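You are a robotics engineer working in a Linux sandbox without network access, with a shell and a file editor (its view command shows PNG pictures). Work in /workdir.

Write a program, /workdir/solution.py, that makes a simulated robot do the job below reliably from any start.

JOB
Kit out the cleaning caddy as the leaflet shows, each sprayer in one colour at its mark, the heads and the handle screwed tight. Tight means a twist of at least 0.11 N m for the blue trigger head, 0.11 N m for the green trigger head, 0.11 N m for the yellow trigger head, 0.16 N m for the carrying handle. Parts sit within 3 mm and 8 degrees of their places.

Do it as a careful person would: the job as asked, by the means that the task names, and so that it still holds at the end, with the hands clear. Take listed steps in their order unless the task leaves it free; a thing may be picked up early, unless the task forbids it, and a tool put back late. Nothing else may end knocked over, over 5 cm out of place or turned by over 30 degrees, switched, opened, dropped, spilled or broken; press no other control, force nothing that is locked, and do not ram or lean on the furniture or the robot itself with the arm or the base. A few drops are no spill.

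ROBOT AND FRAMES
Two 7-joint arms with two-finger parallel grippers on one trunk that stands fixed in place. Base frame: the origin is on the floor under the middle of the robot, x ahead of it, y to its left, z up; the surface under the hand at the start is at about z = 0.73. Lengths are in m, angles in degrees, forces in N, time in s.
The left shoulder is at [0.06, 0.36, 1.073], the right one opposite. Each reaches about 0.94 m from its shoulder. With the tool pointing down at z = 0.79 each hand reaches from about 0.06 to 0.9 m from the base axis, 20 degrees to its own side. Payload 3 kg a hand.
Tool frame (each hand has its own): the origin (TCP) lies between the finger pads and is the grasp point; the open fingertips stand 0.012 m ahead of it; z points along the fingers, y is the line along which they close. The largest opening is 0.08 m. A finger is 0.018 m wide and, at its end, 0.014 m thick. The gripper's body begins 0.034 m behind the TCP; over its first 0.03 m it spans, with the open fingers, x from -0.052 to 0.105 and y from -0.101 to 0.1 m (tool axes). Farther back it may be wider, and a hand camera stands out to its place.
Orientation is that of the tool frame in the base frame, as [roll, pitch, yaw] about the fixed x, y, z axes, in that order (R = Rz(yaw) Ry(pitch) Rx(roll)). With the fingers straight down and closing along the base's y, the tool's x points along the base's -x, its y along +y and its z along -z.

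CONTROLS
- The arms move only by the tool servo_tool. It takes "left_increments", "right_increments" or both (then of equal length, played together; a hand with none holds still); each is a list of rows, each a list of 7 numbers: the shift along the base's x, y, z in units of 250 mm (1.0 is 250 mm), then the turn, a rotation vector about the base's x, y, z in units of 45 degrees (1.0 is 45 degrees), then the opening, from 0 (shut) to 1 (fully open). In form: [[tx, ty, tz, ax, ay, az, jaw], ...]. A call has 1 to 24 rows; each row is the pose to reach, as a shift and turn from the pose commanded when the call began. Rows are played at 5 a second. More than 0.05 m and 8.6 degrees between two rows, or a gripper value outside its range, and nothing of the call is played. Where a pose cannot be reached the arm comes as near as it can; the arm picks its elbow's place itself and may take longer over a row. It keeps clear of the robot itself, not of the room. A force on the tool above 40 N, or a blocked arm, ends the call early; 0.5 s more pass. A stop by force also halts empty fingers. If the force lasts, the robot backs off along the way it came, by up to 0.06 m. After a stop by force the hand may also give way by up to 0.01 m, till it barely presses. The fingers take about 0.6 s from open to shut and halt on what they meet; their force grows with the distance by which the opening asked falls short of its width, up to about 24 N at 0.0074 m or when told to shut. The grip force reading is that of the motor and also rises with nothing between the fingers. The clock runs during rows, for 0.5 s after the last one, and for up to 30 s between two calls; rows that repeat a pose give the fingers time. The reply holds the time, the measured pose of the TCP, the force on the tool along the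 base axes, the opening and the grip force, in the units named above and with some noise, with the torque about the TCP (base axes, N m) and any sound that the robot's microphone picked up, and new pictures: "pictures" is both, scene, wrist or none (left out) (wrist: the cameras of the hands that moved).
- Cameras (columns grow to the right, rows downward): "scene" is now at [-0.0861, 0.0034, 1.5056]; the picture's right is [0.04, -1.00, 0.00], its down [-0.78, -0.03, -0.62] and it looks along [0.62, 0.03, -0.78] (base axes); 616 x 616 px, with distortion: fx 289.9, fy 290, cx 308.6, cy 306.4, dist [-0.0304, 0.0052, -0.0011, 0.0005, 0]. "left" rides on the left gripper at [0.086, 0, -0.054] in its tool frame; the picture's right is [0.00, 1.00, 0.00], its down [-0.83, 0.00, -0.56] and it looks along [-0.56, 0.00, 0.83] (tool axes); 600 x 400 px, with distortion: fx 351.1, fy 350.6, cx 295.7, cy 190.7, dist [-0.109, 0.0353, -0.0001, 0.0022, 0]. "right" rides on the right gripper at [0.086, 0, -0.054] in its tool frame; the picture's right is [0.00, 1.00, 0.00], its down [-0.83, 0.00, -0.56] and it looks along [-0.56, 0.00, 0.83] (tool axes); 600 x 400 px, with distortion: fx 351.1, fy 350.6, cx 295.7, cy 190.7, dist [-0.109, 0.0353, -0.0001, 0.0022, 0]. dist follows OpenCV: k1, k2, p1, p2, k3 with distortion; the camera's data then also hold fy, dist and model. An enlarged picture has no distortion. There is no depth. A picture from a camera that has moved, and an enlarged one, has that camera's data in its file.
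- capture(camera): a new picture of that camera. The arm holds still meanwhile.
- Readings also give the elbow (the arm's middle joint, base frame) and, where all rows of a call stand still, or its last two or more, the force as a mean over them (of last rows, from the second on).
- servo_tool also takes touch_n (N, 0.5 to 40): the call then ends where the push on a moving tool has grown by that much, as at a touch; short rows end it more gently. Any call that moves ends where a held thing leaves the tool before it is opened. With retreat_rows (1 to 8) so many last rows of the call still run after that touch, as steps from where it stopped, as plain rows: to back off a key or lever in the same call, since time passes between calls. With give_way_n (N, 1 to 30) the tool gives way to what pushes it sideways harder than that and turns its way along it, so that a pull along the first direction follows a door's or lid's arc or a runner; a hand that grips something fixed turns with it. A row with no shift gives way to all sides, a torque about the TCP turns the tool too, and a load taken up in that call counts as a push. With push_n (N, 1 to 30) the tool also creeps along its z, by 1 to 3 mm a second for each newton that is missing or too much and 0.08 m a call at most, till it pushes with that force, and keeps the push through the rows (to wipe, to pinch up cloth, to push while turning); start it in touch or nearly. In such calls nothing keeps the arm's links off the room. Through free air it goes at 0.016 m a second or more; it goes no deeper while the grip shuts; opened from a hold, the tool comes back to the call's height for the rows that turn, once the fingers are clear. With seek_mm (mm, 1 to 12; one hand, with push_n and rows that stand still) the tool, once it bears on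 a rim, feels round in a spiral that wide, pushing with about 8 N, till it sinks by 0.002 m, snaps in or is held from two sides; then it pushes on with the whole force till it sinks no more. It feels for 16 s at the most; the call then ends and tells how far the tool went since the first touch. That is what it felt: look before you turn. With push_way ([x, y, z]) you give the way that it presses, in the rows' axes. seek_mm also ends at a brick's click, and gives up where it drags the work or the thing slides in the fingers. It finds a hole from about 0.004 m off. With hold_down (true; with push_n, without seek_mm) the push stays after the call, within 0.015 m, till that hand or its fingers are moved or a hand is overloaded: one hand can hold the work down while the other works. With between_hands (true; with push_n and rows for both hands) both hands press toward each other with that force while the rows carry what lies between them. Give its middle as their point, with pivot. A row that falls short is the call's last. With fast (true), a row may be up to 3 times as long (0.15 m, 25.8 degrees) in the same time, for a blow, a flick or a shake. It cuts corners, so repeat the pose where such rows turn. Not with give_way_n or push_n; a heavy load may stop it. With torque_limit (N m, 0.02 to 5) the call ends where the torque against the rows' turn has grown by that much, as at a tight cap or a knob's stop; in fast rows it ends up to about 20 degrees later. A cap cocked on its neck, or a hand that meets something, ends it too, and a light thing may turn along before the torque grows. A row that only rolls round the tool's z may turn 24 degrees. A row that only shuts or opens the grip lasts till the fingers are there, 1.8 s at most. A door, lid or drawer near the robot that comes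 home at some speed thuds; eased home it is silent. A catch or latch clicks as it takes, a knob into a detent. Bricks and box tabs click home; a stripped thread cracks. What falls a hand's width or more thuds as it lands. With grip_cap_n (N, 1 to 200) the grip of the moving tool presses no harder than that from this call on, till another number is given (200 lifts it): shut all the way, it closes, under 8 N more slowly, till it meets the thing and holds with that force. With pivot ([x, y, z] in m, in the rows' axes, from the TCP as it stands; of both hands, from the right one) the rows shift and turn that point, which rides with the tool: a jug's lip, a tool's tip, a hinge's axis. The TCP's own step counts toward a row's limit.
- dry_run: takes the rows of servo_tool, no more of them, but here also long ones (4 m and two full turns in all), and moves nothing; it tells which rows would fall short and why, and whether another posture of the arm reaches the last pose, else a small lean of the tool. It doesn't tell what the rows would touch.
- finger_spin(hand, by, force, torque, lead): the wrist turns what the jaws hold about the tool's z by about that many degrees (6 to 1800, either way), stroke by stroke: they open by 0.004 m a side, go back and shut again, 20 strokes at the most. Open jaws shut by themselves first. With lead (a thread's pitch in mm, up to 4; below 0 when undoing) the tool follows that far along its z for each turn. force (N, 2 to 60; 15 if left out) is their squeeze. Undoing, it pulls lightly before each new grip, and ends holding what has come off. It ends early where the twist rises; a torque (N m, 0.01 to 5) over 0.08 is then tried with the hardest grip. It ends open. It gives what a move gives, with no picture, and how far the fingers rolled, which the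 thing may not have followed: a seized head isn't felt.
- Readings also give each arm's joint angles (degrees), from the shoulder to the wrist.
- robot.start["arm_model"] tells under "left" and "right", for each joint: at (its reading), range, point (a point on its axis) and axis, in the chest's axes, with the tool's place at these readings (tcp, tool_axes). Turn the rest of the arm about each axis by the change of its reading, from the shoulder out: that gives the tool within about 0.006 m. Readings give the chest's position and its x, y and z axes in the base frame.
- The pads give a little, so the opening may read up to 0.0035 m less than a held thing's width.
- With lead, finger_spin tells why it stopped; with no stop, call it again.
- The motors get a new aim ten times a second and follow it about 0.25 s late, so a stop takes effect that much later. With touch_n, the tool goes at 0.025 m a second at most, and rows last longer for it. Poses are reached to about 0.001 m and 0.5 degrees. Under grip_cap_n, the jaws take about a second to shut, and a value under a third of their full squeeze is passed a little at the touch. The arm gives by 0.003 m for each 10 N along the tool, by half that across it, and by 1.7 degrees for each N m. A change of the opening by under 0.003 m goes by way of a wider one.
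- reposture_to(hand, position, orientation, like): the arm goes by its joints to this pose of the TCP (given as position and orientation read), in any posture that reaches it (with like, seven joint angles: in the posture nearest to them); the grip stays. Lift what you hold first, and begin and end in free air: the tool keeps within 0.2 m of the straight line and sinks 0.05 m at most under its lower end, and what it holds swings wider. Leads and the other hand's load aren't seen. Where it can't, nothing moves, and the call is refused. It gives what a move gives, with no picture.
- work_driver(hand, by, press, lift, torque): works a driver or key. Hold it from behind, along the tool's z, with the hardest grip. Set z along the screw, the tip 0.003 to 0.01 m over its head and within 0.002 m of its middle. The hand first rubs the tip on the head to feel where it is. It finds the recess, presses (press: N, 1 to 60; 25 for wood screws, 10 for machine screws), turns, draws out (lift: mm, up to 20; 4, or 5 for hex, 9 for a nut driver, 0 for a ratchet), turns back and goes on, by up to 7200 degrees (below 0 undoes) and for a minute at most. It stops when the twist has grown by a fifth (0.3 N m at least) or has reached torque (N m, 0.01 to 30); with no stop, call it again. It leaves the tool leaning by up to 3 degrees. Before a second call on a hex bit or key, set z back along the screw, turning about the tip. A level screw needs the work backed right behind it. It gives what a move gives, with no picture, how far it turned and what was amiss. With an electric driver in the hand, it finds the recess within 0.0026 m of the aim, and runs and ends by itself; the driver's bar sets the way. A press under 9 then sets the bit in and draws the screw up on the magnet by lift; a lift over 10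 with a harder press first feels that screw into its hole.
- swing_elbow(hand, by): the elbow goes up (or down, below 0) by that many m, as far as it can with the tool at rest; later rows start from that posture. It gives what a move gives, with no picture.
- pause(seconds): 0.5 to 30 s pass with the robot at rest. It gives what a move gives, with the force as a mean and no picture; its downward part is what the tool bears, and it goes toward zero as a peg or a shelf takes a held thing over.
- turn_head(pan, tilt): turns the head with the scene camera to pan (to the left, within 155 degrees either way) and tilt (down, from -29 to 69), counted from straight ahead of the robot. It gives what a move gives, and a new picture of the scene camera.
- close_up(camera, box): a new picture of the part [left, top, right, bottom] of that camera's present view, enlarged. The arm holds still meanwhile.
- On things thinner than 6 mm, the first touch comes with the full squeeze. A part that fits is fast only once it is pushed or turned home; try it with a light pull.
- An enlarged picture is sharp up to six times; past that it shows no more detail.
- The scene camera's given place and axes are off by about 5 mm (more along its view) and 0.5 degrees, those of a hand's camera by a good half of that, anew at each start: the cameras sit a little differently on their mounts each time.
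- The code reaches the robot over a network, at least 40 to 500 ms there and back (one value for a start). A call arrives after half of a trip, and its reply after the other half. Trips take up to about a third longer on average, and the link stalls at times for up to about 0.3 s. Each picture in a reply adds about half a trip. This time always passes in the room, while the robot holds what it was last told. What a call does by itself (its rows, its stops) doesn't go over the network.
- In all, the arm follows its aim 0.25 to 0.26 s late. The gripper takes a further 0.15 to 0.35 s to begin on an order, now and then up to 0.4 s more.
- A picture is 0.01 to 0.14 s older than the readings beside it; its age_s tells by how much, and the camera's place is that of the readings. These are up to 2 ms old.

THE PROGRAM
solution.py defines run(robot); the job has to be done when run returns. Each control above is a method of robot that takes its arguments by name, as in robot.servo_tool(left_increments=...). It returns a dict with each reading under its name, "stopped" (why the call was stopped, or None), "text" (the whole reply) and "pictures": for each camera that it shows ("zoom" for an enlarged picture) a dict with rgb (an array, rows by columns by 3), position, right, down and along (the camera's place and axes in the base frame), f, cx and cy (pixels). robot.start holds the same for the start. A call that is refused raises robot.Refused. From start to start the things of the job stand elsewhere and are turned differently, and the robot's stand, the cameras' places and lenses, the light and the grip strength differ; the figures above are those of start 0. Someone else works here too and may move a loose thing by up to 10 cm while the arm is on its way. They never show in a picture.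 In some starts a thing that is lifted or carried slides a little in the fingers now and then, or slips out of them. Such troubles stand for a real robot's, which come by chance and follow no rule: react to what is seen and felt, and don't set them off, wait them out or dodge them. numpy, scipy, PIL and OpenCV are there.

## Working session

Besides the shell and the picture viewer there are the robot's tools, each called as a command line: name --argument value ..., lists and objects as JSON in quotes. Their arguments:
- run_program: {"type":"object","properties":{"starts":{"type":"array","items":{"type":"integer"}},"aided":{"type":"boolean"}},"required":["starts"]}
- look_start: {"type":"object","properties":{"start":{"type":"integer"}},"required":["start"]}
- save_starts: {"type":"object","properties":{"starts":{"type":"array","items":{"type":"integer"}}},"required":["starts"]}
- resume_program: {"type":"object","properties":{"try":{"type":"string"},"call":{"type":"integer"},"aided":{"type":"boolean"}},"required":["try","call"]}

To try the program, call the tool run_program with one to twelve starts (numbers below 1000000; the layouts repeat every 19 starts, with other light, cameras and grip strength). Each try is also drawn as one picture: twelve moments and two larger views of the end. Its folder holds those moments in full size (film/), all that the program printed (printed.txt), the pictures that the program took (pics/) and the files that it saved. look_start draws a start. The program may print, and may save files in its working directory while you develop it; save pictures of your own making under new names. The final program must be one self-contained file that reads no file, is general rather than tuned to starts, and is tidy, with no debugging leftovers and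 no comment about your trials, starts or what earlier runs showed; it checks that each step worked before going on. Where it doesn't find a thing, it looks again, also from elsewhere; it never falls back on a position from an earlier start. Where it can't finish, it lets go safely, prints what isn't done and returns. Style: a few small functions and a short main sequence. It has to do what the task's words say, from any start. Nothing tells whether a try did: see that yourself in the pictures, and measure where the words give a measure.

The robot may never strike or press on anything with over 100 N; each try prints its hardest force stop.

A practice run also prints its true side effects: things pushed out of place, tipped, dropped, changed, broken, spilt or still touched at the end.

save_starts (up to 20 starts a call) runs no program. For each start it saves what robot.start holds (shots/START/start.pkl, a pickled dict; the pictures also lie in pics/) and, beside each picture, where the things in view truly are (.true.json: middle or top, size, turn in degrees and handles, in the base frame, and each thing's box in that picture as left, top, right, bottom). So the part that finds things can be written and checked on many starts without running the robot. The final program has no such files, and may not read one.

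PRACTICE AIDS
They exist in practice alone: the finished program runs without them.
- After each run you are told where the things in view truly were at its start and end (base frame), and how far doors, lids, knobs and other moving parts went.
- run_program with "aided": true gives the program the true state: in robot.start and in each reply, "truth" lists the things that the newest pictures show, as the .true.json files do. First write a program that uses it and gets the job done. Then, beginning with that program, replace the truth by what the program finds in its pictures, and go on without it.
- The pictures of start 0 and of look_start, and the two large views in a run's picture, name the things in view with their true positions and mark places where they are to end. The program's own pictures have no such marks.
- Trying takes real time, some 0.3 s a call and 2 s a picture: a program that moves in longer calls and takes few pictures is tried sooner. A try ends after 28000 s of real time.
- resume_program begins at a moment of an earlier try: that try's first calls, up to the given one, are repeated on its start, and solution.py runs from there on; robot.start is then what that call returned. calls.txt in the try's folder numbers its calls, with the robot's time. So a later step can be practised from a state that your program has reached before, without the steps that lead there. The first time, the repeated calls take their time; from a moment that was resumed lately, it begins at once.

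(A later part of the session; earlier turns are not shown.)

```bash
cd /workdir; cat src/d_cell.py
```

```text
# ---------------------------------------------------------------- the work place

# Grasp point and width (m), the part's axis along which the fingers close (None: across a round piece),
# and how far (m) short of its seat the fingers have to let the part go.
Hold = namedtuple("Hold", "point width way short")
# Degrees and m until it is tight, and the twist (N m) to apply.
Thread = namedtuple("Thread", "turn travel twist")
# The holds to mount it with, further ones for a fallen part, the tilt from which it rights itself
# (None: it cannot stand), how far (m) it slides in or on, and its thread.
Kind = namedtuple("Kind", "holds more_holds steady depth thread", defaults=[None])


def hold_at(height, width, way=None, x=0, short=0):
    return Hold(np.array([x, 0, height]) / 1000, width / 1000, way, short / 1000)


BOTTLE = Kind([hold_at(93, 26.5)], [hold_at(55, 44, 0), hold_at(55, 44, 1)], 14, 0.022)
RING = Kind([hold_at(14, 36)], [], 30, 0.026)
TUBE = Kind([hold_at(105.5, 11), hold_at(91, 24.5, short=18)], [hold_at(z, 6) for z in (70, 45, 20)], None, 0.09)
HEAD = Kind([hold_at(43.5, 19.5, 1)], [hold_at(44, 67, 0, x=-9), hold_at(10, 33), hold_at(44, 19.5, 1, x=-15)],
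            12, 0.014, Thread(736, 0.005, 0.2))
HANDLE = Kind([hold_at(145, 17, 1)], [hold_at(112, 13), hold_at(70, 13)], 0, 0.012, Thread(1439, 0.005, 0.225))
BRUSH = Kind([hold_at(51, 30)], [hold_at(26, 45)], 20, 0.022)
PUMICE = Kind([hold_at(35.5, 34, 1), hold_at(35.5, 59, 0)], [hold_at(22, 34, 1, x) for x in (-18, 0, 18)], 14, 0.022)
FUNNEL = Kind([hold_at(51, 11)], [hold_at(8, 49)], 24, 0.008)
RACK = Kind([hold_at(103, 43, 1)], [], 0, 0)


class Part(Thing):
    """A thing to be mounted on base, with its foot at seat (mm, in the base's frame)."""

    def __init__(self, name, shape, kind, base=None, seat=(0, 0, 0)):
        super().__init__(name, shape)
        self.kind, self.thread = kind, kind.thread
        self.seat = self.entry = self.at(frame(np.array(seat) / 1000), base)
        if self.thread:
            self.entry = self.at(self.seat.place @ frame(self.thread.travel * UP, self.thread.turn), base)
        self.spares, self.turned, self.hold = [], 0, None

    def sits(self, site):
        off = np.linalg.inv(site.pose) @ self.pose
        return np.linalg.norm(off[:3, 3]) < 0.0045 and tilt_of(off) < 6

    def alike(self, site):
        """The site, and the same after each turn that makes no difference."""
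        return [self.at(site.place @ frame(yaw=yaw), site.carrier) for yaw in range(0, 360, self.shape.period or 15)]

    def squared(self, pose, hold, closing):
        """The pose that fingers closing along this line bring the part to."""
        way = across(closing, pose[:3, 2]) if hold.way is None else pose[:3, hold.way]
        return swung(pose, carry(pose, hold.point), way * np.sign(way @ closing), closing)

    def wind(self, turn):
        """Note that the part has gone this far down its thread."""
        self.turned += turn
        left = self.thread.travel * max(1 - self.turned / self.thread.turn, 0)
        self.place = self.seat.place @ frame(left * UP, yaw_of(self.place) - turn)

    def lift(self, site):
        """How far the part has to rise straight up from a site to come free."""
        return 0.024 if site.carrier is None else self.kind.depth + 0.006


WHOLE_TABLE = ((0.16, 1.1), (-0.72, 0.72))


class Cell:
    """The two arms and what is known of the things on the table."""

    def __init__(self, robot):
        self.robot, self.arms = robot, [Arm(robot, "left"), Arm(robot, "right")]
        self.leaflet, self.rack = Thing("leaflet", leaflet_shape()), Part("rack", rack_shape(), RACK)
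        self.caddy = caddy = Thing("caddy", caddy_shape())
        self.marks = Thing("marks", Shape(*MARKS), frame(), caddy)
        bottles = [Part(f"{c} bottle", bottle_shape(c), BOTTLE, caddy, (*SOCKETS[c], 8)) for c in COLOURS]
        pairs = list(zip(COLOURS, bottles))
        rings = [Part(f"{c} neck ring", ring_shape(c), RING, b, (0, 0, 78)) for c, b in pairs]
        self.tubes = [Part(f"dip tube of the {c} bottle", tube_shape(), TUBE, b, (0, 0, 14)) for c, b in pairs]
        heads = [Part(f"{c} trigger head", head_shape(c), HEAD, b, (0, 0, 90)) for c, b in pairs]
        handle = Part("handle", handle_shape(), HANDLE, caddy, (*STUD, 30))
        brush = Part("brush", brush_shape(), BRUSH, caddy, (*BRUSH_POCKET, 8))
        pumice = Part("pumice", pumice_shape(), PUMICE, caddy, (*PUMICE_POCKET, 8))
        funnel = Part("funnel", funnel_shape(), FUNNEL, caddy, (*BOSS, 30))
        self.steps = [bottles, rings, list(self.tubes), heads, [handle], [brush, pumice, funnel]]
        self.loose = [self.leaflet, caddy, self.rack, handle, *heads, *bottles, funnel, brush, *rings, pumice]
        for tube, x in zip(self.tubes, (-0.05, 0, 0.05)):
            tube.spares = [tube.at(frame((x, 0, 0.016)), self.rack)]
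        self.missing = []
        self.trunk = np.vstack([lathe(*[(0.11, z) for z in np.arange(0.74, 1.2, 0.02)], at=arm.shoulder)
                                for arm in self.arms])

    def others(self, *leave_out):
        return [t for t in self.loose + self.tubes if t.place is not None and t not in leave_out]

    def cloud(self, *leave_out):
        return np.vstack([self.trunk] + [carry(t.pose, t.shape.cloud) for t in self.others(*leave_out)])

    def floor(self, point):
        """The height of what lies under a point: the table, or the caddy's top."""
        x, y, _ = abs(carry(np.linalg.inv(self.caddy.pose), point))
        return TABLE + (0.03 if x < 0.15 and y < 0.08 else 0)

    # ------------------------------------------------------------ getting about

    def route(self, arm, goal):
        """Waypoints to the goal: up and away, across at a clear height, and down again."""
        cloud, held = self.cloud(arm.held), arm.held
        hang = np.linalg.norm(carry(held.place, held.shape.corners), axis=1).max() if held else 0.015

        def room(aims):
            for start, end in zip(aims, aims[1:]):
                count = np.ceil(max(np.linalg.norm((end - start)[:3]) / 0.025, abs(end - start)[3:].max() / 12))
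                for aim in np.linspace(start, end, int(count) + 1)[1:]:
                    yield arm.gaps(aim, arm.read("opening") if held else arm.opening, cloud).min()
                    yield part_gap(held, tool_frame(aim) @ held.place, cloud) - 0.01 if held else 1

        def best_back(aim):
            return max((0, 0.05, 0.1, 0.15) if abs(aim[4]) > 3 else [0],
                       key=lambda back: min([0.02, *room(way_up(aim, back, TABLE + 0.2 + hang)[:3])]) - back / 100)

        backs = best_back(arm.aim), best_back(goal)
        for height in np.arange(TABLE + 0.125 + hang, 1.2, 0.02):
            up, down = way_up(arm.aim, backs[0], height), way_up(goal, backs[1], height)[::-1]
            if all(gap > 0.02 for gap in room(up[2:] + down[:2])):
                break
        return up + down

    def travel(self, arm, goal, *first, look=False):
        """Take the arm to the goal by way of first, with the other arm out of the way."""
        for other in self.arms:
            if other is not arm:
                self.park(other)
        here = arm.aim
        arm.aim = first[-1] if first else here
        waypoints, arm.aim = self.route(arm, goal), here
        if stopped := arm.move(*first, *waypoints, look=look):
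            if arm.grips() or not arm.held:
                arm.barred.append(goal)
            raise Trouble(stopped)

    def park(self, arm):
        """Put the arm out to its side, clear of the other one and of the scene camera's view."""
        aim = np.array([0.48, 0.52 * arm.outwards, 1.1, -60 * arm.outwards, 0])
        if np.linalg.norm((arm.aim - aim)[:3]) > 0.02:
            arm.move(*self.route(arm, aim))

    def glance(self, arm, aim):
        arm.opening = arm.opening if arm.held else 0.08
        self.travel(arm, aim, look=True)
        return arm.view()

    def vantage(self, arm, spot, distance, turn, lean):
        """An aim, clear of all things, from which the hand's camera looks at the spot."""
        cloud = self.cloud(arm.held)
        for further in np.arange(0, 0.2, 0.02):
            aim = sighting(spot, distance + further, arm.bearing(spot) - turn * arm.outwards, lean)
            if arm.gaps(aim, 0.08, cloud).min() > 0.03:
                break
        return aim

    def surround(self, spot):
        """Close views of a spot from three sides and from above, as far as an arm reaches them."""
        options = []
        for arm in sorted(self.arms, key=lambda arm: (bool(arm.held), -spot[1] * arm.outwards)):
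            aims = [self.vantage(arm, spot, 0.25, *way) for way in ((-80, 0), (-20, 28), (40, 0), (160, 0))]
            options.append([(arm, aim) for aim in aims if arm.posture(aim)[1] < np.inf and not arm.avoids(aim)])
        return [self.glance(*option) for option in max(options, key=len)]

    # ------------------------------------------------------------ the first look

    def calibrate(self, arm, views):
        """Find how the hand's camera sits on its mount, from pictures of the caddy taken all round it."""
        middle = carry(self.caddy.pose, 0.03 * UP)
        for way in ((0.31, 85, 0), (0.29, 0, 20), (0.31, -85, 0)):
            views.append(self.glance(arm, self.vantage(arm, middle, *way)))
        others, slack = self.others(self.caddy), (10, 10, 0, 0, 0, 2, 3, 3, 3, 0.4, 0.4, 0.4, 0.3)
        snap(self.caddy, views[-3:], others, (20, 20, 0, 0, 0, 3))
        if fit(self.caddy, views, others, slack, reach=(8, 6, 4, 3, 2, 1.5, 1, 1)) < 0.65:
            raise Trouble("the caddy is not seen clearly")
        arm.mount = views[0].mount

    def overview(self):
        """Two enlarged pictures of the table from the scene camera."""
        whole, views = View(self.robot.start["pictures"]["scene"]), []
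        for arm in self.arms:
            self.park(arm)
        hands = [finger for arm in self.arms for finger in arm.fingers()]
        for y in ((-0.12, 0.62), (-0.62, 0.12)):
            pixels = whole.pixels(np.vstack([box([0.22], y, [TABLE]), box([1.05], y, [TABLE + 0.28])]))
            limits = np.clip([pixels.min(0), pixels.max(0)], 0, whole.size - 1).astype(int)
            reply = self.robot.close_up(camera="scene", box=limits.ravel().tolist())
            views.append(View(reply["pictures"]["zoom"], fingers=hands))
        return views

    def align(self, scene):
        """Find how the scene camera sits on its mount, from where it shows the caddy."""
        seen = self.caddy.at(self.caddy.pose)
        snap(seen, scene, [], (30, 30, 0, 0, 0, 2))
        shift = 1000 * (self.caddy.pose - seen.pose)[:3, 3] @ scene[0].given[:3, :3]
        for view in scene:
            view.mount = view.mount + np.r_[shift / 2, np.degrees([-shift[1], shift[0]]) / 2000, 0, 0]
        fit(self.caddy, scene, [], (0, 0, 0, 0, 0, 0, 4, 4, 6, 0.4, 0.4, 0.5, 0), reach=(10, 8, 6, 4, 3))

    def survey(self):
        """Look over the table with all three cameras, calibrate them, and find every thing."""
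        seen = {arm: [self.glance(arm, aim) for aim in lookouts(arm)[:3]] for arm in self.arms}
        scene = self.overview()
        views = scene + [view for arm in self.arms for view in seen[arm]]
        if not self.recognise(self.caddy, views, reach=(10, 7, 5)):
            self.find(self.caddy)
        self.align(scene)
        if not self.recognise(self.leaflet, scene, reach=(10, 7, 5)):
            self.find(self.leaflet)
        for arm in self.arms[::-1]:
            self.calibrate(arm, seen[arm])
            views += seen[arm][3:]
        self.align(scene)
        fit(self.leaflet, views, [self.caddy], reach=(8, 6, 4, 3))
        self.missing = [thing for thing in self.loose[2:] if not self.recognise(thing, views)]
        if self.rack in self.missing:
            self.find(self.rack)
        for tube in self.tubes:
            tube.carrier, tube.place = self.rack, tube.spares[0].place

    # ------------------------------------------------------------ finding things

    def recognise(self, thing, views, area=WHOLE_TABLE, reach=(6, 5, 3, 2), others=None):
        """Seek a thing standing on the table in these views; where it isn't seen, nothing changes."""
        others = others or self.others(thing)
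        found, best = search(thing, views, others, area), 0.3
        for score, pose in found:
            if score > max(0.3, 0.6 * found[0][0]) and best < 0.75:
                guess = thing.at(pose)
                wide = min(max(8, 300 * thing.shape.radius), 35)
                snap(guess, views, others, (wide, wide, 0, 0, 0, thing.shape.leeway))
                quality = fit(guess, views, others, reach=reach)
                if quality > best:
                    thing.carrier, thing.place, best = None, guess.pose, quality + 0.03
        return best > 0.3

    def backdrop(self, part):
        """The things against which the part's colours cannot be told."""
        return [self.marks if t is self.caddy and part.shape.colour != "wood" else t for t in self.others(part)]

    def identify(self, part, views, spot):
        """Seek a part near a spot, however it lies, in close views; where it isn't seen, nothing changes."""
        others, best, found = self.others(part), 0.5, None
        homes = [site for site in (part.entry, part.seat, *part.spares) if site.ground.place is not None]
        poses = [site.pose for site in homes if np.linalg.norm((site.middle - spot)[:2]) < 0.15]
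        poses += search_tumbled(part, views, self.backdrop(part), spot)
        for pose in poses:
            guess = part.at(part.shape.most_upright(pose))
            snap(guess, views, others, (4, 4, 4, 6, 6, 6), frame(guess.middle))
            quality = fit(guess, views, others, TUMBLED, frame(guess.middle))
            if quality > best:
                best, found = quality + 0.01, guess.pose
        if found is None:
            return False
        part.carrier, part.place = None, found
        if part.standing:
            part.place = frame((*found[:2, 3], TABLE), yaw_of(found))
            fit(part, views, others)
        part.rest_on(next((site.carrier for site in homes if part.sits(site)), None))
        part.turned = part.turned if part.carrier else 0
        note("identified", part.name, best, part.pose[:3, 3] * 1000, tilt_of(part.pose), part.carrier and part.carrier.name)
        return True

    def likeliest_spot(self, part, views, tried):
        """Where the part's colour stands out most in these views, away from the spots already tried."""
        spots = box(*[np.arange(*span, 0.008) for span in WHOLE_TABLE], TABLE + np.array([0.012, 0.04, 0.07]))
        maps = [evidence(view, part, self.backdrop(part)) for view in views]
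        score = prominence(part, views, maps, spots[:, None])[:, 0]
        if tried:
            distance = cdist(spots[:, :2], np.array(tried)[:, :2])
            score *= (distance.min(1) > 0.04) / (1 + distance[:, 0] / 0.3)
        return spots[score.argmax()] if score.max() > 0.12 else None

    def find(self, thing):
        """Look for a thing from one place after another, beginning where it was last seen."""
        posts, views, tried, spot = [(arm, aim) for arm in self.arms for aim in lookouts(arm)], [], [], None
        may_fall = thing not in (self.caddy, self.leaflet, self.rack)
        if thing.place is not None:
            last = thing.middle
            posts.sort(key=lambda post: np.linalg.norm(carry(tool_frame(post[1]), CAMERA + 0.48 * SIGHT) - last))
            if may_fall:
                spot = last if thing.carrier else np.r_[last[:2], self.floor(last) + 0.02]
        while posts:
            if spot is not None and len(tried) < 2 + len(views) // 6:
                close = self.surround(spot)
                views += close
                tried.append(spot)
                if self.identify(thing, close, spot):
                    break
            else:
                views.append(self.glance(*posts.pop(0)))
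                if not may_fall and self.recognise(thing, views):
                    break
            spot = self.likeliest_spot(thing, views, tried) if may_fall and len(views) > 1 else None
        else:
            raise Impasse(f"the {thing.name} is nowhere to be seen")
        self.missing = [other for other in self.missing if other is not thing]
        for view in views:
            self.look_around(view, thing.middle, thing)

    def spot(self, thing, view):
        """Measure a thing in a close view, and seek it anew where it is no longer in its place."""
        before, others = thing.place, self.others(thing)
        if thing.carrier:
            quality = measure(thing, view, others, (3, 3, 2, 2, 2, 5), (5, 5, 4, 0, 0, 10), doubt=0.4)
        elif thing.standing:
            quality = measure(thing, view, others, STANDING, (14, 14, 0, 0, 0, thing.shape.leeway))
        else:
            quality = measure(thing, view, others, STANDING, (8, 8, 0, 0, 0, 10), frame(thing.middle), doubt=0.5)
        if quality < 0.6 and self.shows(thing, view) < -0.1:
            quality = 0
        if quality < 0.6 and thing.standing:
            rival = thing.at(before)
            if self.recognise(rival, [view], before[:2, 3:] + [-0.15, 0.15], others=others):
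                if (better := fit(rival, [view], others)) > max(quality + 0.07, 0.45):
                    thing.place, quality = rival.place, better
        thing.place = thing.shape.spun_like(thing.place, before) if quality >= 0.35 else before
        return quality >= 0.35

    def confirm(self, thing, view, within):
        """Measure a thing that has to be within this distance of where it was believed to be."""
        before = thing.pose
        if not self.spot(thing, view):
            self.missing.append(thing)
            raise Trouble(f"the {thing.name} is gone from its place")
        if thing.shape.apart(thing.pose, before) > within:
            raise Trouble(f"the {thing.name} has moved")

    def look_around(self, view, spot, *leave_out):
        """Make sure that the things near a spot are still where they were."""
        for thing in self.others(self.leaflet, *leave_out):
            if not thing.carrier and np.linalg.norm((thing.middle - spot)[:2]) < 0.25 and self.shows(thing, view) < -0.3:
                self.confirm(thing, view, 0.01)

    def shows(self, thing, view):
        """From -1 to 1: how well the colours in the view bear out that the thing is in its place."""
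        maps = evidence(view, thing, [t for t in self.others(thing) if t is not thing.carrier])
        maps = {colour: image for colour, image in maps.items() if colour not in ("white", "pale")}
        return likeness(thing, view, maps, thing.pose[None], halo=False)[0] if maps else 1


def lookouts(arm):
    """Aims from which the hand's camera sees a good part of the table."""
    spots = [(0.42, 0.26, 0, 24), (0.74, 0.26, 0, 6), (0.5, 0.33, -60, 0), (0.4, 0.05, -50, 10), (0.4, 0.42, 50, 10),
             (0.68, 0.1, -80, 10), (0.68, 0.4, 70, 10), (0.3, 0.2, 0, 40)]
    return [sighting(np.array([x, y * arm.outwards, TABLE]), 0.48, yaw * arm.outwards, lean) for x, y, yaw, lean in spots]


def part_gap(part, pose, cloud):
    local = carry(np.linalg.inv(pose), cloud)
    return min(s.gap(local) for s in part.shape.solids)


def nearby(cloud, point):
    """The part of the cloud that a hand at this point, or its forearm, may come near."""
    return cloud[np.linalg.norm((cloud - point)[:, :2], axis=1) < np.where(cloud[:, 2] > TABLE + 0.04, 0.5, 0.3)]
```

```bash
cd /workdir; cat src/e_work.py
```

```text
# ---------------------------------------------------------------- choosing a grasp

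Plan = namedtuple("Plan", "cost part arm hold pick place site")  # without a hold, the part is pushed
LEANS = (0, 12, -12, 24, -24, 34, -34, 44, -44, -50, 55)


def grasp(cell, pose, hold, yaw, lean):
    """The aim for a hold: the fingertips reach no further down the part than upright ones, nor to the floor."""
    axis = pose[:3, 2]
    slant = np.degrees(np.arccos(np.clip(-tool_frame([0, 0, 0, yaw, lean])[:3, 2] @ axis, -1, 1)))
    point = carry(pose, hold.point) + (tip_depth(slant) - tip_depth(0)) * axis
    up = across(UP, axis) if abs(axis[2]) < 0.7 else UP
    return np.r_[point + up / up[2] * max(cell.floor(point) + tip_depth(lean) + 0.0015 - point[2], 0), yaw, lean]


def laps(aim):
    return [aim + [0, 0, 0, lap, 0] for lap in (-360, 0, 360) if abs(aim[3] + lap) < 280]


def grasps(cell, pose, hold, lean):
    """The aims with this lean whose fingers close as the hold needs."""
    if hold.way is None:
        first = heading(pose[:, 2]) if tilt_of(pose) > 6 else yaw_of(pose)
        yaws = [yaw for yaw in first + np.arange(0, 360, 15) if abs(frame(yaw=yaw)[:, 1] @ pose[:, 2]) < 0.14]
    else:
        yaws = [heading(pose[:, hold.way]) + side for side in (-90, 90) if abs(pose[2, hold.way]) < 0.4]
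    aims = [grasp(cell, pose, hold, wrap(yaw), lean) for yaw in yaws]
    return [lap for aim in aims if np.linalg.norm(aim[:3] - carry(pose, hold.point)) < 0.011 for lap in laps(aim)]


def placings(grip, goals):
    """Each goal with each aim that has a part there which sits in the hand as grip says."""
    for site in goals:
        tool = site.pose @ np.linalg.inv(grip)
        if abs(tool[2, 1]) < 0.4 and tool[2, 2] < -0.17:
            yield from ((site, aim) for aim in laps(aim_of(tool, 0)))


def lean_cost(lean):
    return (abs(lean) / 14) ** 1.5 / 2


def strain(arm, part, site, hold, aim, cloud):
    """How awkward it is to hold the part at a site with this aim and to lift it away (inf: impossible)."""
    way = way_up(raised(aim, part.lift(site)), 0.1, TABLE + 0.16 + part.shape.top)
    cost = max(arm.posture(point)[1] for point in [aim, *way]) + 10 * arm.avoids(aim)
    if cost == np.inf or aim[2] - tip_depth(aim[4]) < TABLE - 0.004:
        return np.inf
    gaps = np.min([arm.gaps(point, hold.width + 0.016, cloud) for point in (aim, way[0])], axis=0)
    if abs(aim[4]) > 3 and gaps.min() >= 0.004:
        grip = np.linalg.inv(tool_frame(aim)) @ site.pose
        leaning_on = 0 if site.carrier else max(0.006 - part_gap(part, site.pose, cloud), 0)
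        gaps = np.r_[gaps, leaning_on + min(part_gap(part, tool_frame(point) @ grip, cloud)
                                            for point in np.linspace(*way[:2], 6)[1:])]
    return np.inf if gaps.min() < 0.004 else cost + np.sum(np.maximum(2.2 - gaps / 0.01, 0) ** 2)


def plan_move(cell, part, start, goals, leans=LEANS, without=None):
    """The easiest way to take the part from start to one of the goals, or None."""
    best, cloud, known = Plan(np.inf, *[None] * 6), cell.cloud(part, without), {}
    itself, around = carry(start.pose, part.shape.cloud), lru_cache(None)(lambda site: nearby(cloud, site.middle))
    holds = [(hold, 0) for hold in part.kind.holds]
    if goals and not goals[0].carrier and not start.standing:
        holds += [(hold, 2) for hold in part.kind.more_holds]

    def cost_at(arm, site, hold, aim):
        key = (arm, hold.width, *np.round(aim * [1000, 1000, 1000, 1, 1]))
        if key not in known:
            known[key] = strain(arm, part, site, hold, aim, around(site))
        return known[key]

    for lean, (hold, extra) in itertools.product(leans, holds):
        picks = grasps(cell, start.pose, hold, lean) if lean_cost(lean) + extra < best.cost else []
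        for pick, arm in itertools.product(picks, cell.arms):
            cost = lean_cost(lean) + extra + abs(pick[3] - arm.aim[3]) / 200 + 0.7 * (arm.aim[1] * arm.outwards > 0.42)
            if cost >= best.cost or cost + cost_at(arm, start, hold, pick) >= best.cost:
                continue
            if (extra or start.fallen) and arm.gaps(pick, hold.width + 0.012, itself).min() < 0.002:
                continue
            cost, tool = cost + cost_at(arm, start, hold, pick), tool_frame(pick)
            for site, place in placings(np.linalg.inv(tool) @ part.squared(start.pose, hold, tool[:3, 1]), goals):
                total = cost + lean_cost(place[4]) + abs(place[3] - pick[3]) / 200 + min(tilt_of(site.pose), 30) / 8
                if total < best.cost and total + cost_at(arm, site, hold, place) < best.cost:
                    best = Plan(total + cost_at(arm, site, hold, place), part, arm, hold, pick, place, site)
    return best if best.arm else None


def spare_sites(cell, part, *tilts):
    """Places with room to put the part down, righted until one of these tilts is left."""
    cloud, sites = cell.cloud(part), []
    spots = box(np.arange(0.32, 0.73, 0.04), np.arange(-0.44, 0.45, 0.04), [TABLE])
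    merit = np.minimum(cdist(spots[:, :2], cloud[:, :2]).min(1), 0.14)
    merit -= 0.1 * np.linalg.norm(spots - (0.48, part.pose[1, 3] / 2, TABLE), axis=1)
    for _ in range(5):
        spot = spots[merit.argmax()]
        merit[np.linalg.norm(spots - spot, axis=1) < 0.15] = -np.inf
        for tilt, yaw in itertools.product(set(tilts), range(0, 360, 30)):
            pose = frame(yaw=yaw) @ swung(part.pose, np.zeros(3), part.pose[:3, 2], UP, tilt)
            corners = carry(pose, part.shape.corners)
            sites.append(part.at(frame(spot - [*corners[:, :2].mean(0), corners[:, 2].min()]) @ pose))
    return [site for site in sites if part_gap(part, site.pose, cloud) > 0.02]


def goals_of(cell, part):
    """Where the part should go next: to its entry, unless it first has to be stood up on the table."""
    steady = part.kind.steady
    if part.fallen and steady is not None:
        return spare_sites(cell, part, 0, steady / 2, steady)
    return part.alike(part.entry)


def stopovers(cell, part):
    """Where the part can be put for a while, lying or standing as it does now."""
    if part.spares and not part.fallen:
        return part.spares
    sites = spare_sites(cell, part, tilt_of(part.pose) if part.fallen else 0)
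    return [site for k, site in enumerate(sites)
            if all(part.shape.apart(site.pose, earlier.pose) > 0.002 for earlier in sites[max(k - 11, 0):k])]


def plan_stopover(cell, part):
    """A move of the part to a place from which it can go on."""
    goals, plans = goals_of(cell, part), []
    for site in stopovers(cell, part):
        if len(plans) < 8 and (plan := plan_move(cell, part, part, part.alike(site))):
            if onward := plan_move(cell, part, site, goals):
                plans.append(plan._replace(cost=plan.cost + onward.cost))
    return min(plans, key=lambda plan: plan.cost, default=None)


def plan_clearing(cell, part, site, decisive):
    """A move of a neighbour away from the site; if decisive, of one that alone keeps the hand from there."""
    def distance(thing):
        return cdist(carry(thing.pose, thing.shape.cloud)[:, :2], site.middle[None, :2]).min()

    rack = cell.rack
    if not rack.spares:  # the rack is no part of the caddy, so it is shifted only a little
        rack.spares = [rack.at(frame(shift) @ rack.pose) for shift in lathe((0.033, 0), sides=8)]
    for other in sorted(cell.others(part), key=distance):
        if not isinstance(other, Part) or other.carrier or any(t.carrier is other for t in cell.others()):
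            continue
        if distance(other) > 0.2 or decisive and not plan_move(cell, part, site, [site], without=other):
            continue
        for spare in sorted(stopovers(cell, other), key=lambda s: -min(distance(s), 0.2)):
            if distance(spare) > distance(other) + 0.01 and part_gap(other, spare.pose, cell.cloud(other)) > 0.008:
                if plan := plan_move(cell, other, other, [spare] if other is rack else other.alike(spare)):
                    return plan
    return None


def slides(cell, part):
    """Where the part has room to slide or swing to, the most open places first, each with the point to push at."""
    cloud, heights = nearby(cell.cloud(part), part.middle), carry(part.pose, part.shape.corners)[:, 2]
    walls, tall = (cloud[cloud[:, 2] > height] for height in (heights.min() + 0.003, heights.min() + 0.04))
    least, options = min(part_gap(part, part.pose, walls) - 0.002, 0.003), []
    paths = [(part.middle, [frame(0.005 * step * way) for step in range(1, 49)]) for way in lathe((1, 0), sides=16)]
    for ends, way in itertools.product(((0.15, 0.7), (0.85, 0.3)), (-5, 5)) if part.fallen else ():
        point, pivot = carry(part.pose, np.outer(ends, part.shape.top * UP))
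        paths.append((point, [frame(pivot, way * step) @ frame(-pivot) for step in range(1, 13)]))
    for point, path in paths:
        for step, change in enumerate(path, 1):
            site = part.at(change @ part.pose)
            gap = part_gap(part, site.pose, walls)
            if gap < least or (abs(site.middle[:2] - (0.55, 0)) > (0.33, 0.58)).any():
                break
            if step in (6, 12, 18, 24, 36, 48):
                room = cdist(site.middle[None, :2], tall[:, :2]).min(initial=0.13) + gap - step / 1500
                options.append((room, site, point, carry(change, point) - point))
    return [option[1:] for option in sorted(options, key=lambda option: -option[0])]


def plan_push(cell, part, site, point, shift):
    """The easiest way for the shut fingers to bring the part to a site by shifting this point of it."""
    itself, cloud = carry(part.pose, part.shape.cloud), nearby(cell.cloud(part), point + shift / 2)
    offsets, best = itself - point, None
    behind = -offsets[abs(offsets @ np.cross(UP, unit(shift))) < 0.018] @ unit(shift)
    start = point - (behind.max() + 0.021) * unit(shift)
    depths = {max(z, itself[:, 2].min() + 0.003) for z in (part.middle[2] - 0.008, itself[:, 2].max() - 0.012)}
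    for lean, yaw, depth, arm in itertools.product((0, 24, -24, 44, -44, 60), range(-180, 181, 20), depths, cell.arms):
        first = np.r_[start[:2], depth + tip_depth(lean), yaw, lean]
        line = np.linspace(first, first + np.r_[shift + 0.01 * unit(shift), 0, 0], 7)
        cost = lean_cost(lean) + max(arm.posture(aim)[1] for aim in line) + 10 * arm.avoids(first)
        if cost < (best.cost if best else np.inf) and arm.gaps(first, 0, itself).min() > 0.003:
            if all(arm.gaps(aim, 0, cloud).min() > 0.0025 for aim in line):
                best = Plan(cost, part, arm, None, first, line[-1], site)
    return best


def plan_raking(cell, part):
    """A push that brings the part into the open, if possible so far that it can be grasped."""
    options = slides(cell, part)
    helpful = (option for option in options if plan_move(cell, part, option[0], option[:1], leans=(0, 24, -24)))
    return next(filter(None, (plan_push(cell, part, *option) for option in itertools.chain(helpful, options))), None)


def plan_detour(cell, part):
    """A move that brings the part nearer to being mounted, where it cannot go on directly."""
    site = part if plan_move(cell, part, part.entry, [part.entry]) else part.entry
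    if site is part and plan_move(cell, part, part, [part]):
        plan = plan_stopover(cell, part)
    else:
        plan = plan_clearing(cell, part, site, decisive=True)
    if not plan and site is part and not part.carrier:
        plan = plan_raking(cell, part)
    if plan := plan or plan_clearing(cell, part, site, decisive=False):
        return plan
    raise Impasse(f"there is no room to grasp the {part.name}")


# ---------------------------------------------------------------- picking and placing

def take(cell, plan):
    """Grasp the part, by what the hand's camera shows on the way down."""
    arm, hold, part, planned = plan.arm, plan.hold, plan.part, plan.part.pose

    def aim():
        return grasp(cell, part.pose, hold, plan.pick[3] + yaw_of(part.pose @ np.linalg.inv(planned)), plan.pick[4])

    arm.opening = min(hold.width + 0.016, 0.08)
    cell.travel(arm, backed(aim(), 0.045), look=True)
    view = arm.view()
    for thing in dict.fromkeys((part.ground, part)):
        cell.confirm(thing, view, 0.01)
    cell.look_around(view, part.middle, part.ground)
    met = arm.move(backed(aim(), 0.045), aim(), step=0.005, touch_n=6, look=True)
    if not met or np.linalg.norm((arm.aim - aim())[:3]) < 0.003:
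        cell.confirm(part, arm.view(), 0.003)
        arm.play(arm.rest(0.0))
    if abs(arm.read("opening") - hold.width) > 0.004:
        arm.barred.append(arm.aim)
        cell.missing.append(part)
        raise Trouble(f"the {part.name} could not be grasped")
    part.pose = part.squared(part.pose, hold, arm.pose[:3, 1])
    part.rest_on(arm)
    part.place[1, 3] -= carry(part.place, hold.point)[1]
    arm.held, part.hold = part, hold


def let_go(arm, look=False):
    """Open the fingers and draw them back."""
    arm.held = None
    arm.play(arm.rest(min(arm.read("opening") + 0.014, 0.08)))
    arm.move(raised(arm.aim, 0.004), backed(raised(arm.aim, 0.004), 0.042), step=0.02, look=look)


def gauge(cell, arm):
    """Measure how the held part sits in the fingers: as before, unless the picture shows that it has slid."""
    part, view, closing = arm.held, arm.view(), arm.pose[:3, 1]
    axis, others = across(part.pose[:3, 2], closing), cell.others(part)
    about = frame(arm.pose[:3, 3], axes=np.c_[np.cross(closing, axis), closing, axis])
    best, spin = part.at(part.pose), 0.3 if part.hold.way else 8
    quality = fit(best, [view], others, (2, 0.3, 0, 1, 3, spin), about)
    for swing in (0, -8, 8, -16, 16):
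        if quality < 0.7 or not swing:
            slid = part.at(about @ nudge(np.r_[0, 0, 0, 0, swing, 0]) @ np.linalg.inv(about) @ part.pose)
            better = measure(slid, view, others, (3, 0.3, 4, 2, 5, spin), (12, 0, 18, 5, 12, 0), about) - 0.06
            if better > quality:
                best, quality = slid, better
    if quality > 0.35:
        part.pose = part.shape.spun_like(best.pose, part.pose)


def holding(arm, site, yaw):
    """The aim, near this yaw, at which the held part is just over the site."""
    part = arm.held
    aim = aim_of(site.pose @ np.linalg.inv(part.place), yaw)
    aim[:3] += (site.pose - tool_frame(aim) @ part.place)[:3, 3]
    return raised(aim, part.lift(site))


def line_up(cell, arm, site):
    """The aim that has the held part just over the site, by what the camera shows of both."""
    part, base = arm.held, site.carrier
    gauge(cell, arm)
    if base:
        cell.confirm(base.ground, arm.view(), 0.012)
    if base and base.carrier:
        fit(base, [arm.view()], cell.others(base), (1, 1, 0, 0, 0, 1), reach=REACH[1:])
    aim = holding(arm, site, arm.aim[3])
    seated = raised(aim, part.hold.short - part.lift(site))
    if arm.posture(seated)[1] == np.inf or arm.gaps(seated, arm.read("opening"), cell.cloud(part)).min() < -0.004:
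        raise Trouble(f"the {part.name} has slid too far in the fingers")
    return aim


def head_for(arm, aim):
    """Waypoints to an aim close ahead: onto the line of its fingers, then along it."""
    return backed(aim, max((aim - arm.aim)[:3] @ tool_frame(aim)[:3, 2], 0)), aim


def approach(cell, arm, site):
    """Bring the held part down to just over the site; return the aim that centres it there."""
    for _ in range(4):
        aim = line_up(cell, arm, site)
        if np.linalg.norm((aim - arm.aim)[:3]) < 0.003 and np.abs(aim - arm.aim)[3:].max() < 2:
            return aim
        if arm.move(*head_for(arm, aim), step=0.01, touch_n=5, look=True):
            arm.move(backed(raised(arm.aim, 0.005), 0.012), look=True)
        check_grip(arm)
    raise Trouble(f"the {arm.held.name} cannot be lined up")


def check_grip(arm):
    if not arm.grips():
        raise Trouble(f"the {arm.held.name} has slipped out")


def insert(cell, arm, site):
    """Let the held part down until it bears; feel for the way in where it bears too early."""
    part = arm.held

    def is_in():
        check_grip(arm)
        note("miss", part.name, (part.pose - site.pose)[:3, 3] * 1000)
        return (part.pose - site.pose)[2, 3] - part.hold.short < (0.005 if part.thread else 0.003)

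    for _ in range(3):
        above = approach(cell, arm, site)
        arm.move(above, raised(above, part.hold.short - part.lift(site) - 0.003), step=0.005, touch_n=4)
        if not is_in():
            arm.play(arm.rest() * 2, push_n=6, seek_mm=3, push_way=[0, 0, -1])
        if not is_in():
            gauge(cell, arm)
        if is_in():
            return
        arm.move(raised(arm.aim, above[2] + 0.01 - arm.aim[2]), look=True)
    raise Trouble(f"the {part.name} does not go in")


def lower(cell, arm, site):
    """Let the held part down at a site: into or onto another thing, or until it touches the table."""
    if site.carrier:
        insert(cell, arm, site)
    else:
        above = line_up(cell, arm, site)
        arm.move(*head_for(arm, above), raised(above, -arm.held.lift(site) - 0.01), step=0.005, touch_n=3)
        check_grip(arm)


def release(cell, arm, part, site):
    """Let go of the part and measure whether it sits at the site."""
    turn = yaw_of(np.linalg.inv(site.pose) @ part.pose)
    part.carrier, part.place = site.carrier, site.place @ frame(yaw=turn)
    let_go(arm, look=True)
    view, others, upright = arm.view(), cell.others(part), part.place
    if not site.carrier:
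        if not (site.standing and cell.spot(part, view)):
            cell.missing.append(part)
        return
    cell.spot(site.ground, view)
    quality = measure(part, view, others, (2, 2, 2, 2, 2, 10), (5, 5, 12, 10, 10, 10), doubt=0.35)
    note("settled", part.name, quality, (part.pose - site.pose)[:3, 3] * 1000, tilt_of(part.pose), wrap(yaw_of(part.pose) - yaw_of(site.pose)))
    if quality < 0.3 or not part.sits(site):
        cell.missing.append(part)
        raise Trouble(f"the {part.name} does not seem to be seated")
    part.place = upright
    fit(part, [view], others, (1, 1, 0, 0, 0, 5), reach=REACH[1:])


def fetch(cell, plan):
    """Fetch the part and let it down at the plan's site, still holding it."""
    arm, lift = plan.arm, plan.part.lift(plan.part)
    take(cell, plan)
    cell.travel(arm, backed(holding(arm, plan.site, plan.place[3]), 0.03), raised(arm.aim, lift), look=True)
    lower(cell, arm, plan.site)


def push(cell, plan):
    """Push the part along with the fingertips, gently, and leave it to be looked for."""
    arm, part = plan.arm, plan.part
    arm.opening = 0.001
    cell.travel(arm, backed(plan.pick, 0.045))
    cell.missing.append(part)
    if arm.move(plan.pick, step=0.005, touch_n=4) or arm.move(plan.place, step=0.005, touch_n=4):
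        arm.barred.append(plan.pick)
    gone = unit(plan.place[:3] - plan.pick[:3]) * np.linalg.norm((arm.aim - plan.pick)[:2])
    part.pose = frame(gone) @ part.pose
    arm.move(backed(arm.aim - np.r_[0.004 * unit(gone), 0, 0], 0.045), step=0.01)


# ---------------------------------------------------------------- screwing

def stroke(arm, part):
    """Turn the part as far as the wrist goes, slowly toward the thread's end; tell whether it stopped."""
    lowest, left = arm.lowest_yaw(), part.thread.turn - part.turned
    start, stopped = arm.aim[3], None
    for yaw, pace in ((max(lowest, start - left + 40), 15), (lowest, 4 if left > -60 else 8)):
        if yaw < arm.aim[3] - 0.5 and not stopped:
            stopped = arm.play(arm.stretch(np.r_[arm.aim[:3], yaw, 0], turn=pace), push_n=4, torque_limit=0.12)
    part.wind(start - arm.aim[3])
    return stopped


def regrasp(arm, part):
    """Let go, turn the hand back by half a turn above the part, and grasp it again."""
    width = arm.read("opening")
    again = np.r_[carry(part.pose, part.hold.point), arm.aim[3] + 180, 0]
    rows = arm.rest(width + 0.028) + arm.stretch(raised(again, 0.03) - [0, 0, 0, 180, 0]) + arm.rest()
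    rows += arm.stretch(raised(again, 0.03), turn=22.5) + arm.rest() + arm.stretch(again, 0.015) + arm.rest(0.0)
    if arm.play(rows) or abs(arm.read("opening") - width) > 0.003:
        raise Trouble(f"the {part.name} could not be grasped again")


def tighten(arm, part):
    """Turn on in small steps until the twist is ample; tell whether it came to be."""
    twists = [0, 0]
    while len(twists) < 12:
        arm.play(arm.stretch(np.r_[arm.aim[:3], arm.aim[3] - 2.5, 0]) + arm.rest())
        twists.append(arm.read("ft_torque")[2])
        part.wind(2.5)
        if np.mean(twists[-2:]) > part.thread.twist:
            note("tightened", part.name, part.turned, twists)
            return True
        if len(twists) > 4 and max(twists[-3:]) < 0.06:
            break
    note("not tightened", part.name, part.turned, twists)
    return False


def screw(cell, part):
    """Turn the part that sits on its thread down it, half a turn to a stroke, until it is tight."""
    arm = part.carrier
    if arm in cell.arms and (abs(arm.aim[4]) > 2.5 or np.linalg.norm((arm.pose - part.pose)[:2, 3]) > 0.003):
        release(cell, arm, part, part.entry)
    if part.carrier not in cell.arms:
        plan = plan_move(cell, part, part, [part], leans=[0])
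        if plan is None:
            raise Impasse(f"no hand can turn the {part.name}")
        take(cell, plan)
    arm, arm.held = part.carrier, None
    part.rest_on(part.seat.carrier)
    arm.play(arm.stretch(np.r_[arm.aim[:4], 0]), push_n=4)
    while part.turned < part.thread.turn + 400:
        if stroke(arm, part) and tighten(arm, part):
            return release(cell, arm, part, part.seat)
        if arm.aim[3] < arm.lowest_yaw() + 90:
            regrasp(arm, part)
    raise Impasse(f"the thread of the {part.name} does not take")


# ---------------------------------------------------------------- the job

def choose(cell, todo):
    """The plan for the next move."""
    plans = []
    for part in sorted(todo, key=lambda part: not part.fallen):
        if plan := plan_move(cell, part, part, goals_of(cell, part)):
            plans.append(plan)
            if plan.cost < 4 or part.fallen or todo is cell.steps[-1]:
                return plan
        elif part.fallen:
            return plan_detour(cell, part)
    return min(plans, key=lambda plan: plan.cost) if plans else plan_detour(cell, todo[0])


def advance(cell, todo):
    """Mount one of these parts, or make way for one."""
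    recover(cell)
    part = next((part for part in todo if part.carrier is part.seat.carrier), None)
    if part is None:
        plan = choose(cell, todo)
        part = plan.part
        note("plan", part.name, plan.arm.side, plan.cost, plan.hold and plan.hold.width, plan.pick, plan.place, tilt_of(part.pose), tilt_of(plan.site.pose), plan.site.carrier and plan.site.carrier.name)
        if not plan.hold:
            return push(cell, plan)
        fetch(cell, plan)
        if not (part.thread and plan.site.carrier):
            release(cell, plan.arm, part, plan.site)
        if plan.site.ground is not cell.caddy:
            return
    if part.thread:
        screw(cell, part)
    part.place = part.shape.spun_like(part.place, part.seat.place)
    todo.remove(part)


def put_aside(cell, arm):
    """Put the held part down wherever that is easiest."""
    part, cloud = arm.held, cell.cloud(arm.held)
    sites = [alike for site in part.spares for alike in part.alike(site)]
    sites += spare_sites(cell, part, 0, min(part.kind.steady or 0, tilt_of(part.pose)), tilt_of(part.pose))
    cost, site, aim = min(((strain(arm, part, site, part.hold, aim, cloud) + lean_cost(aim[4]) + tilt_of(site.pose) / 4
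                            + abs(aim[3] - arm.aim[3]) / 100 + 20 * (not site.carrier), site, aim)
                           for site, aim in placings(part.place, sites)), key=lambda option: option[0])
    if cost == np.inf:
        raise Impasse(f"there is no room to put the {part.name} down")
    cell.travel(arm, backed(holding(arm, site, aim[3]), 0.1), look=True)
    lower(cell, arm, site)
    release(cell, arm, part, site)


def recover(cell):
    """After a setback: find what has gone missing, and empty the hands safely."""
    for arm in cell.arms:
        if arm.held and not arm.grips():
            arm.held.rest_on(None)
            cell.missing.append(arm.held)
            arm.held = None
        if not arm.held and arm.opening == 0:
            let_go(arm)
    while cell.missing or any(arm.held for arm in cell.arms):
        if cell.missing:
            cell.find(cell.missing[0])
        else:
            put_aside(cell, next(arm for arm in cell.arms if arm.held))


def persist(step, *arguments):
    """Try a step until it goes through without a setback."""
    for _ in range(8):
        try:
            return step(*arguments)
        except Trouble as trouble:
            print(f"Setback: {trouble}.")
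            note("SETBACK", trouble)
    raise Impasse("too many setbacks")


def work(cell):
    """Take the leaflet's steps in their order."""
    persist(cell.survey)
    for todo in cell.steps:
        for _ in range(len(todo) + 10):
            if todo:
                persist(advance, cell, todo)
        if todo:
            raise Impasse(f"the {todo[0].name} cannot be brought to its place")


def withdraw(cell):
    """Set down what a hand still holds, and take both hands clear."""
    for arm in cell.arms:
        if arm.held and arm.grips():
            arm.move(raised(arm.aim, TABLE - arm.aim[2]), step=0.005, touch_n=3)
        if arm.opening == 0:
            let_go(arm)
        cell.park(arm)


def run(robot):
    cell = Cell(robot)
    try:
        work(cell)
    except Impasse as trouble:
        print(f"Stopped: {trouble}. Not done: {', '.join(part.name for step in cell.steps for part in step)}.")
    withdraw(cell)
```

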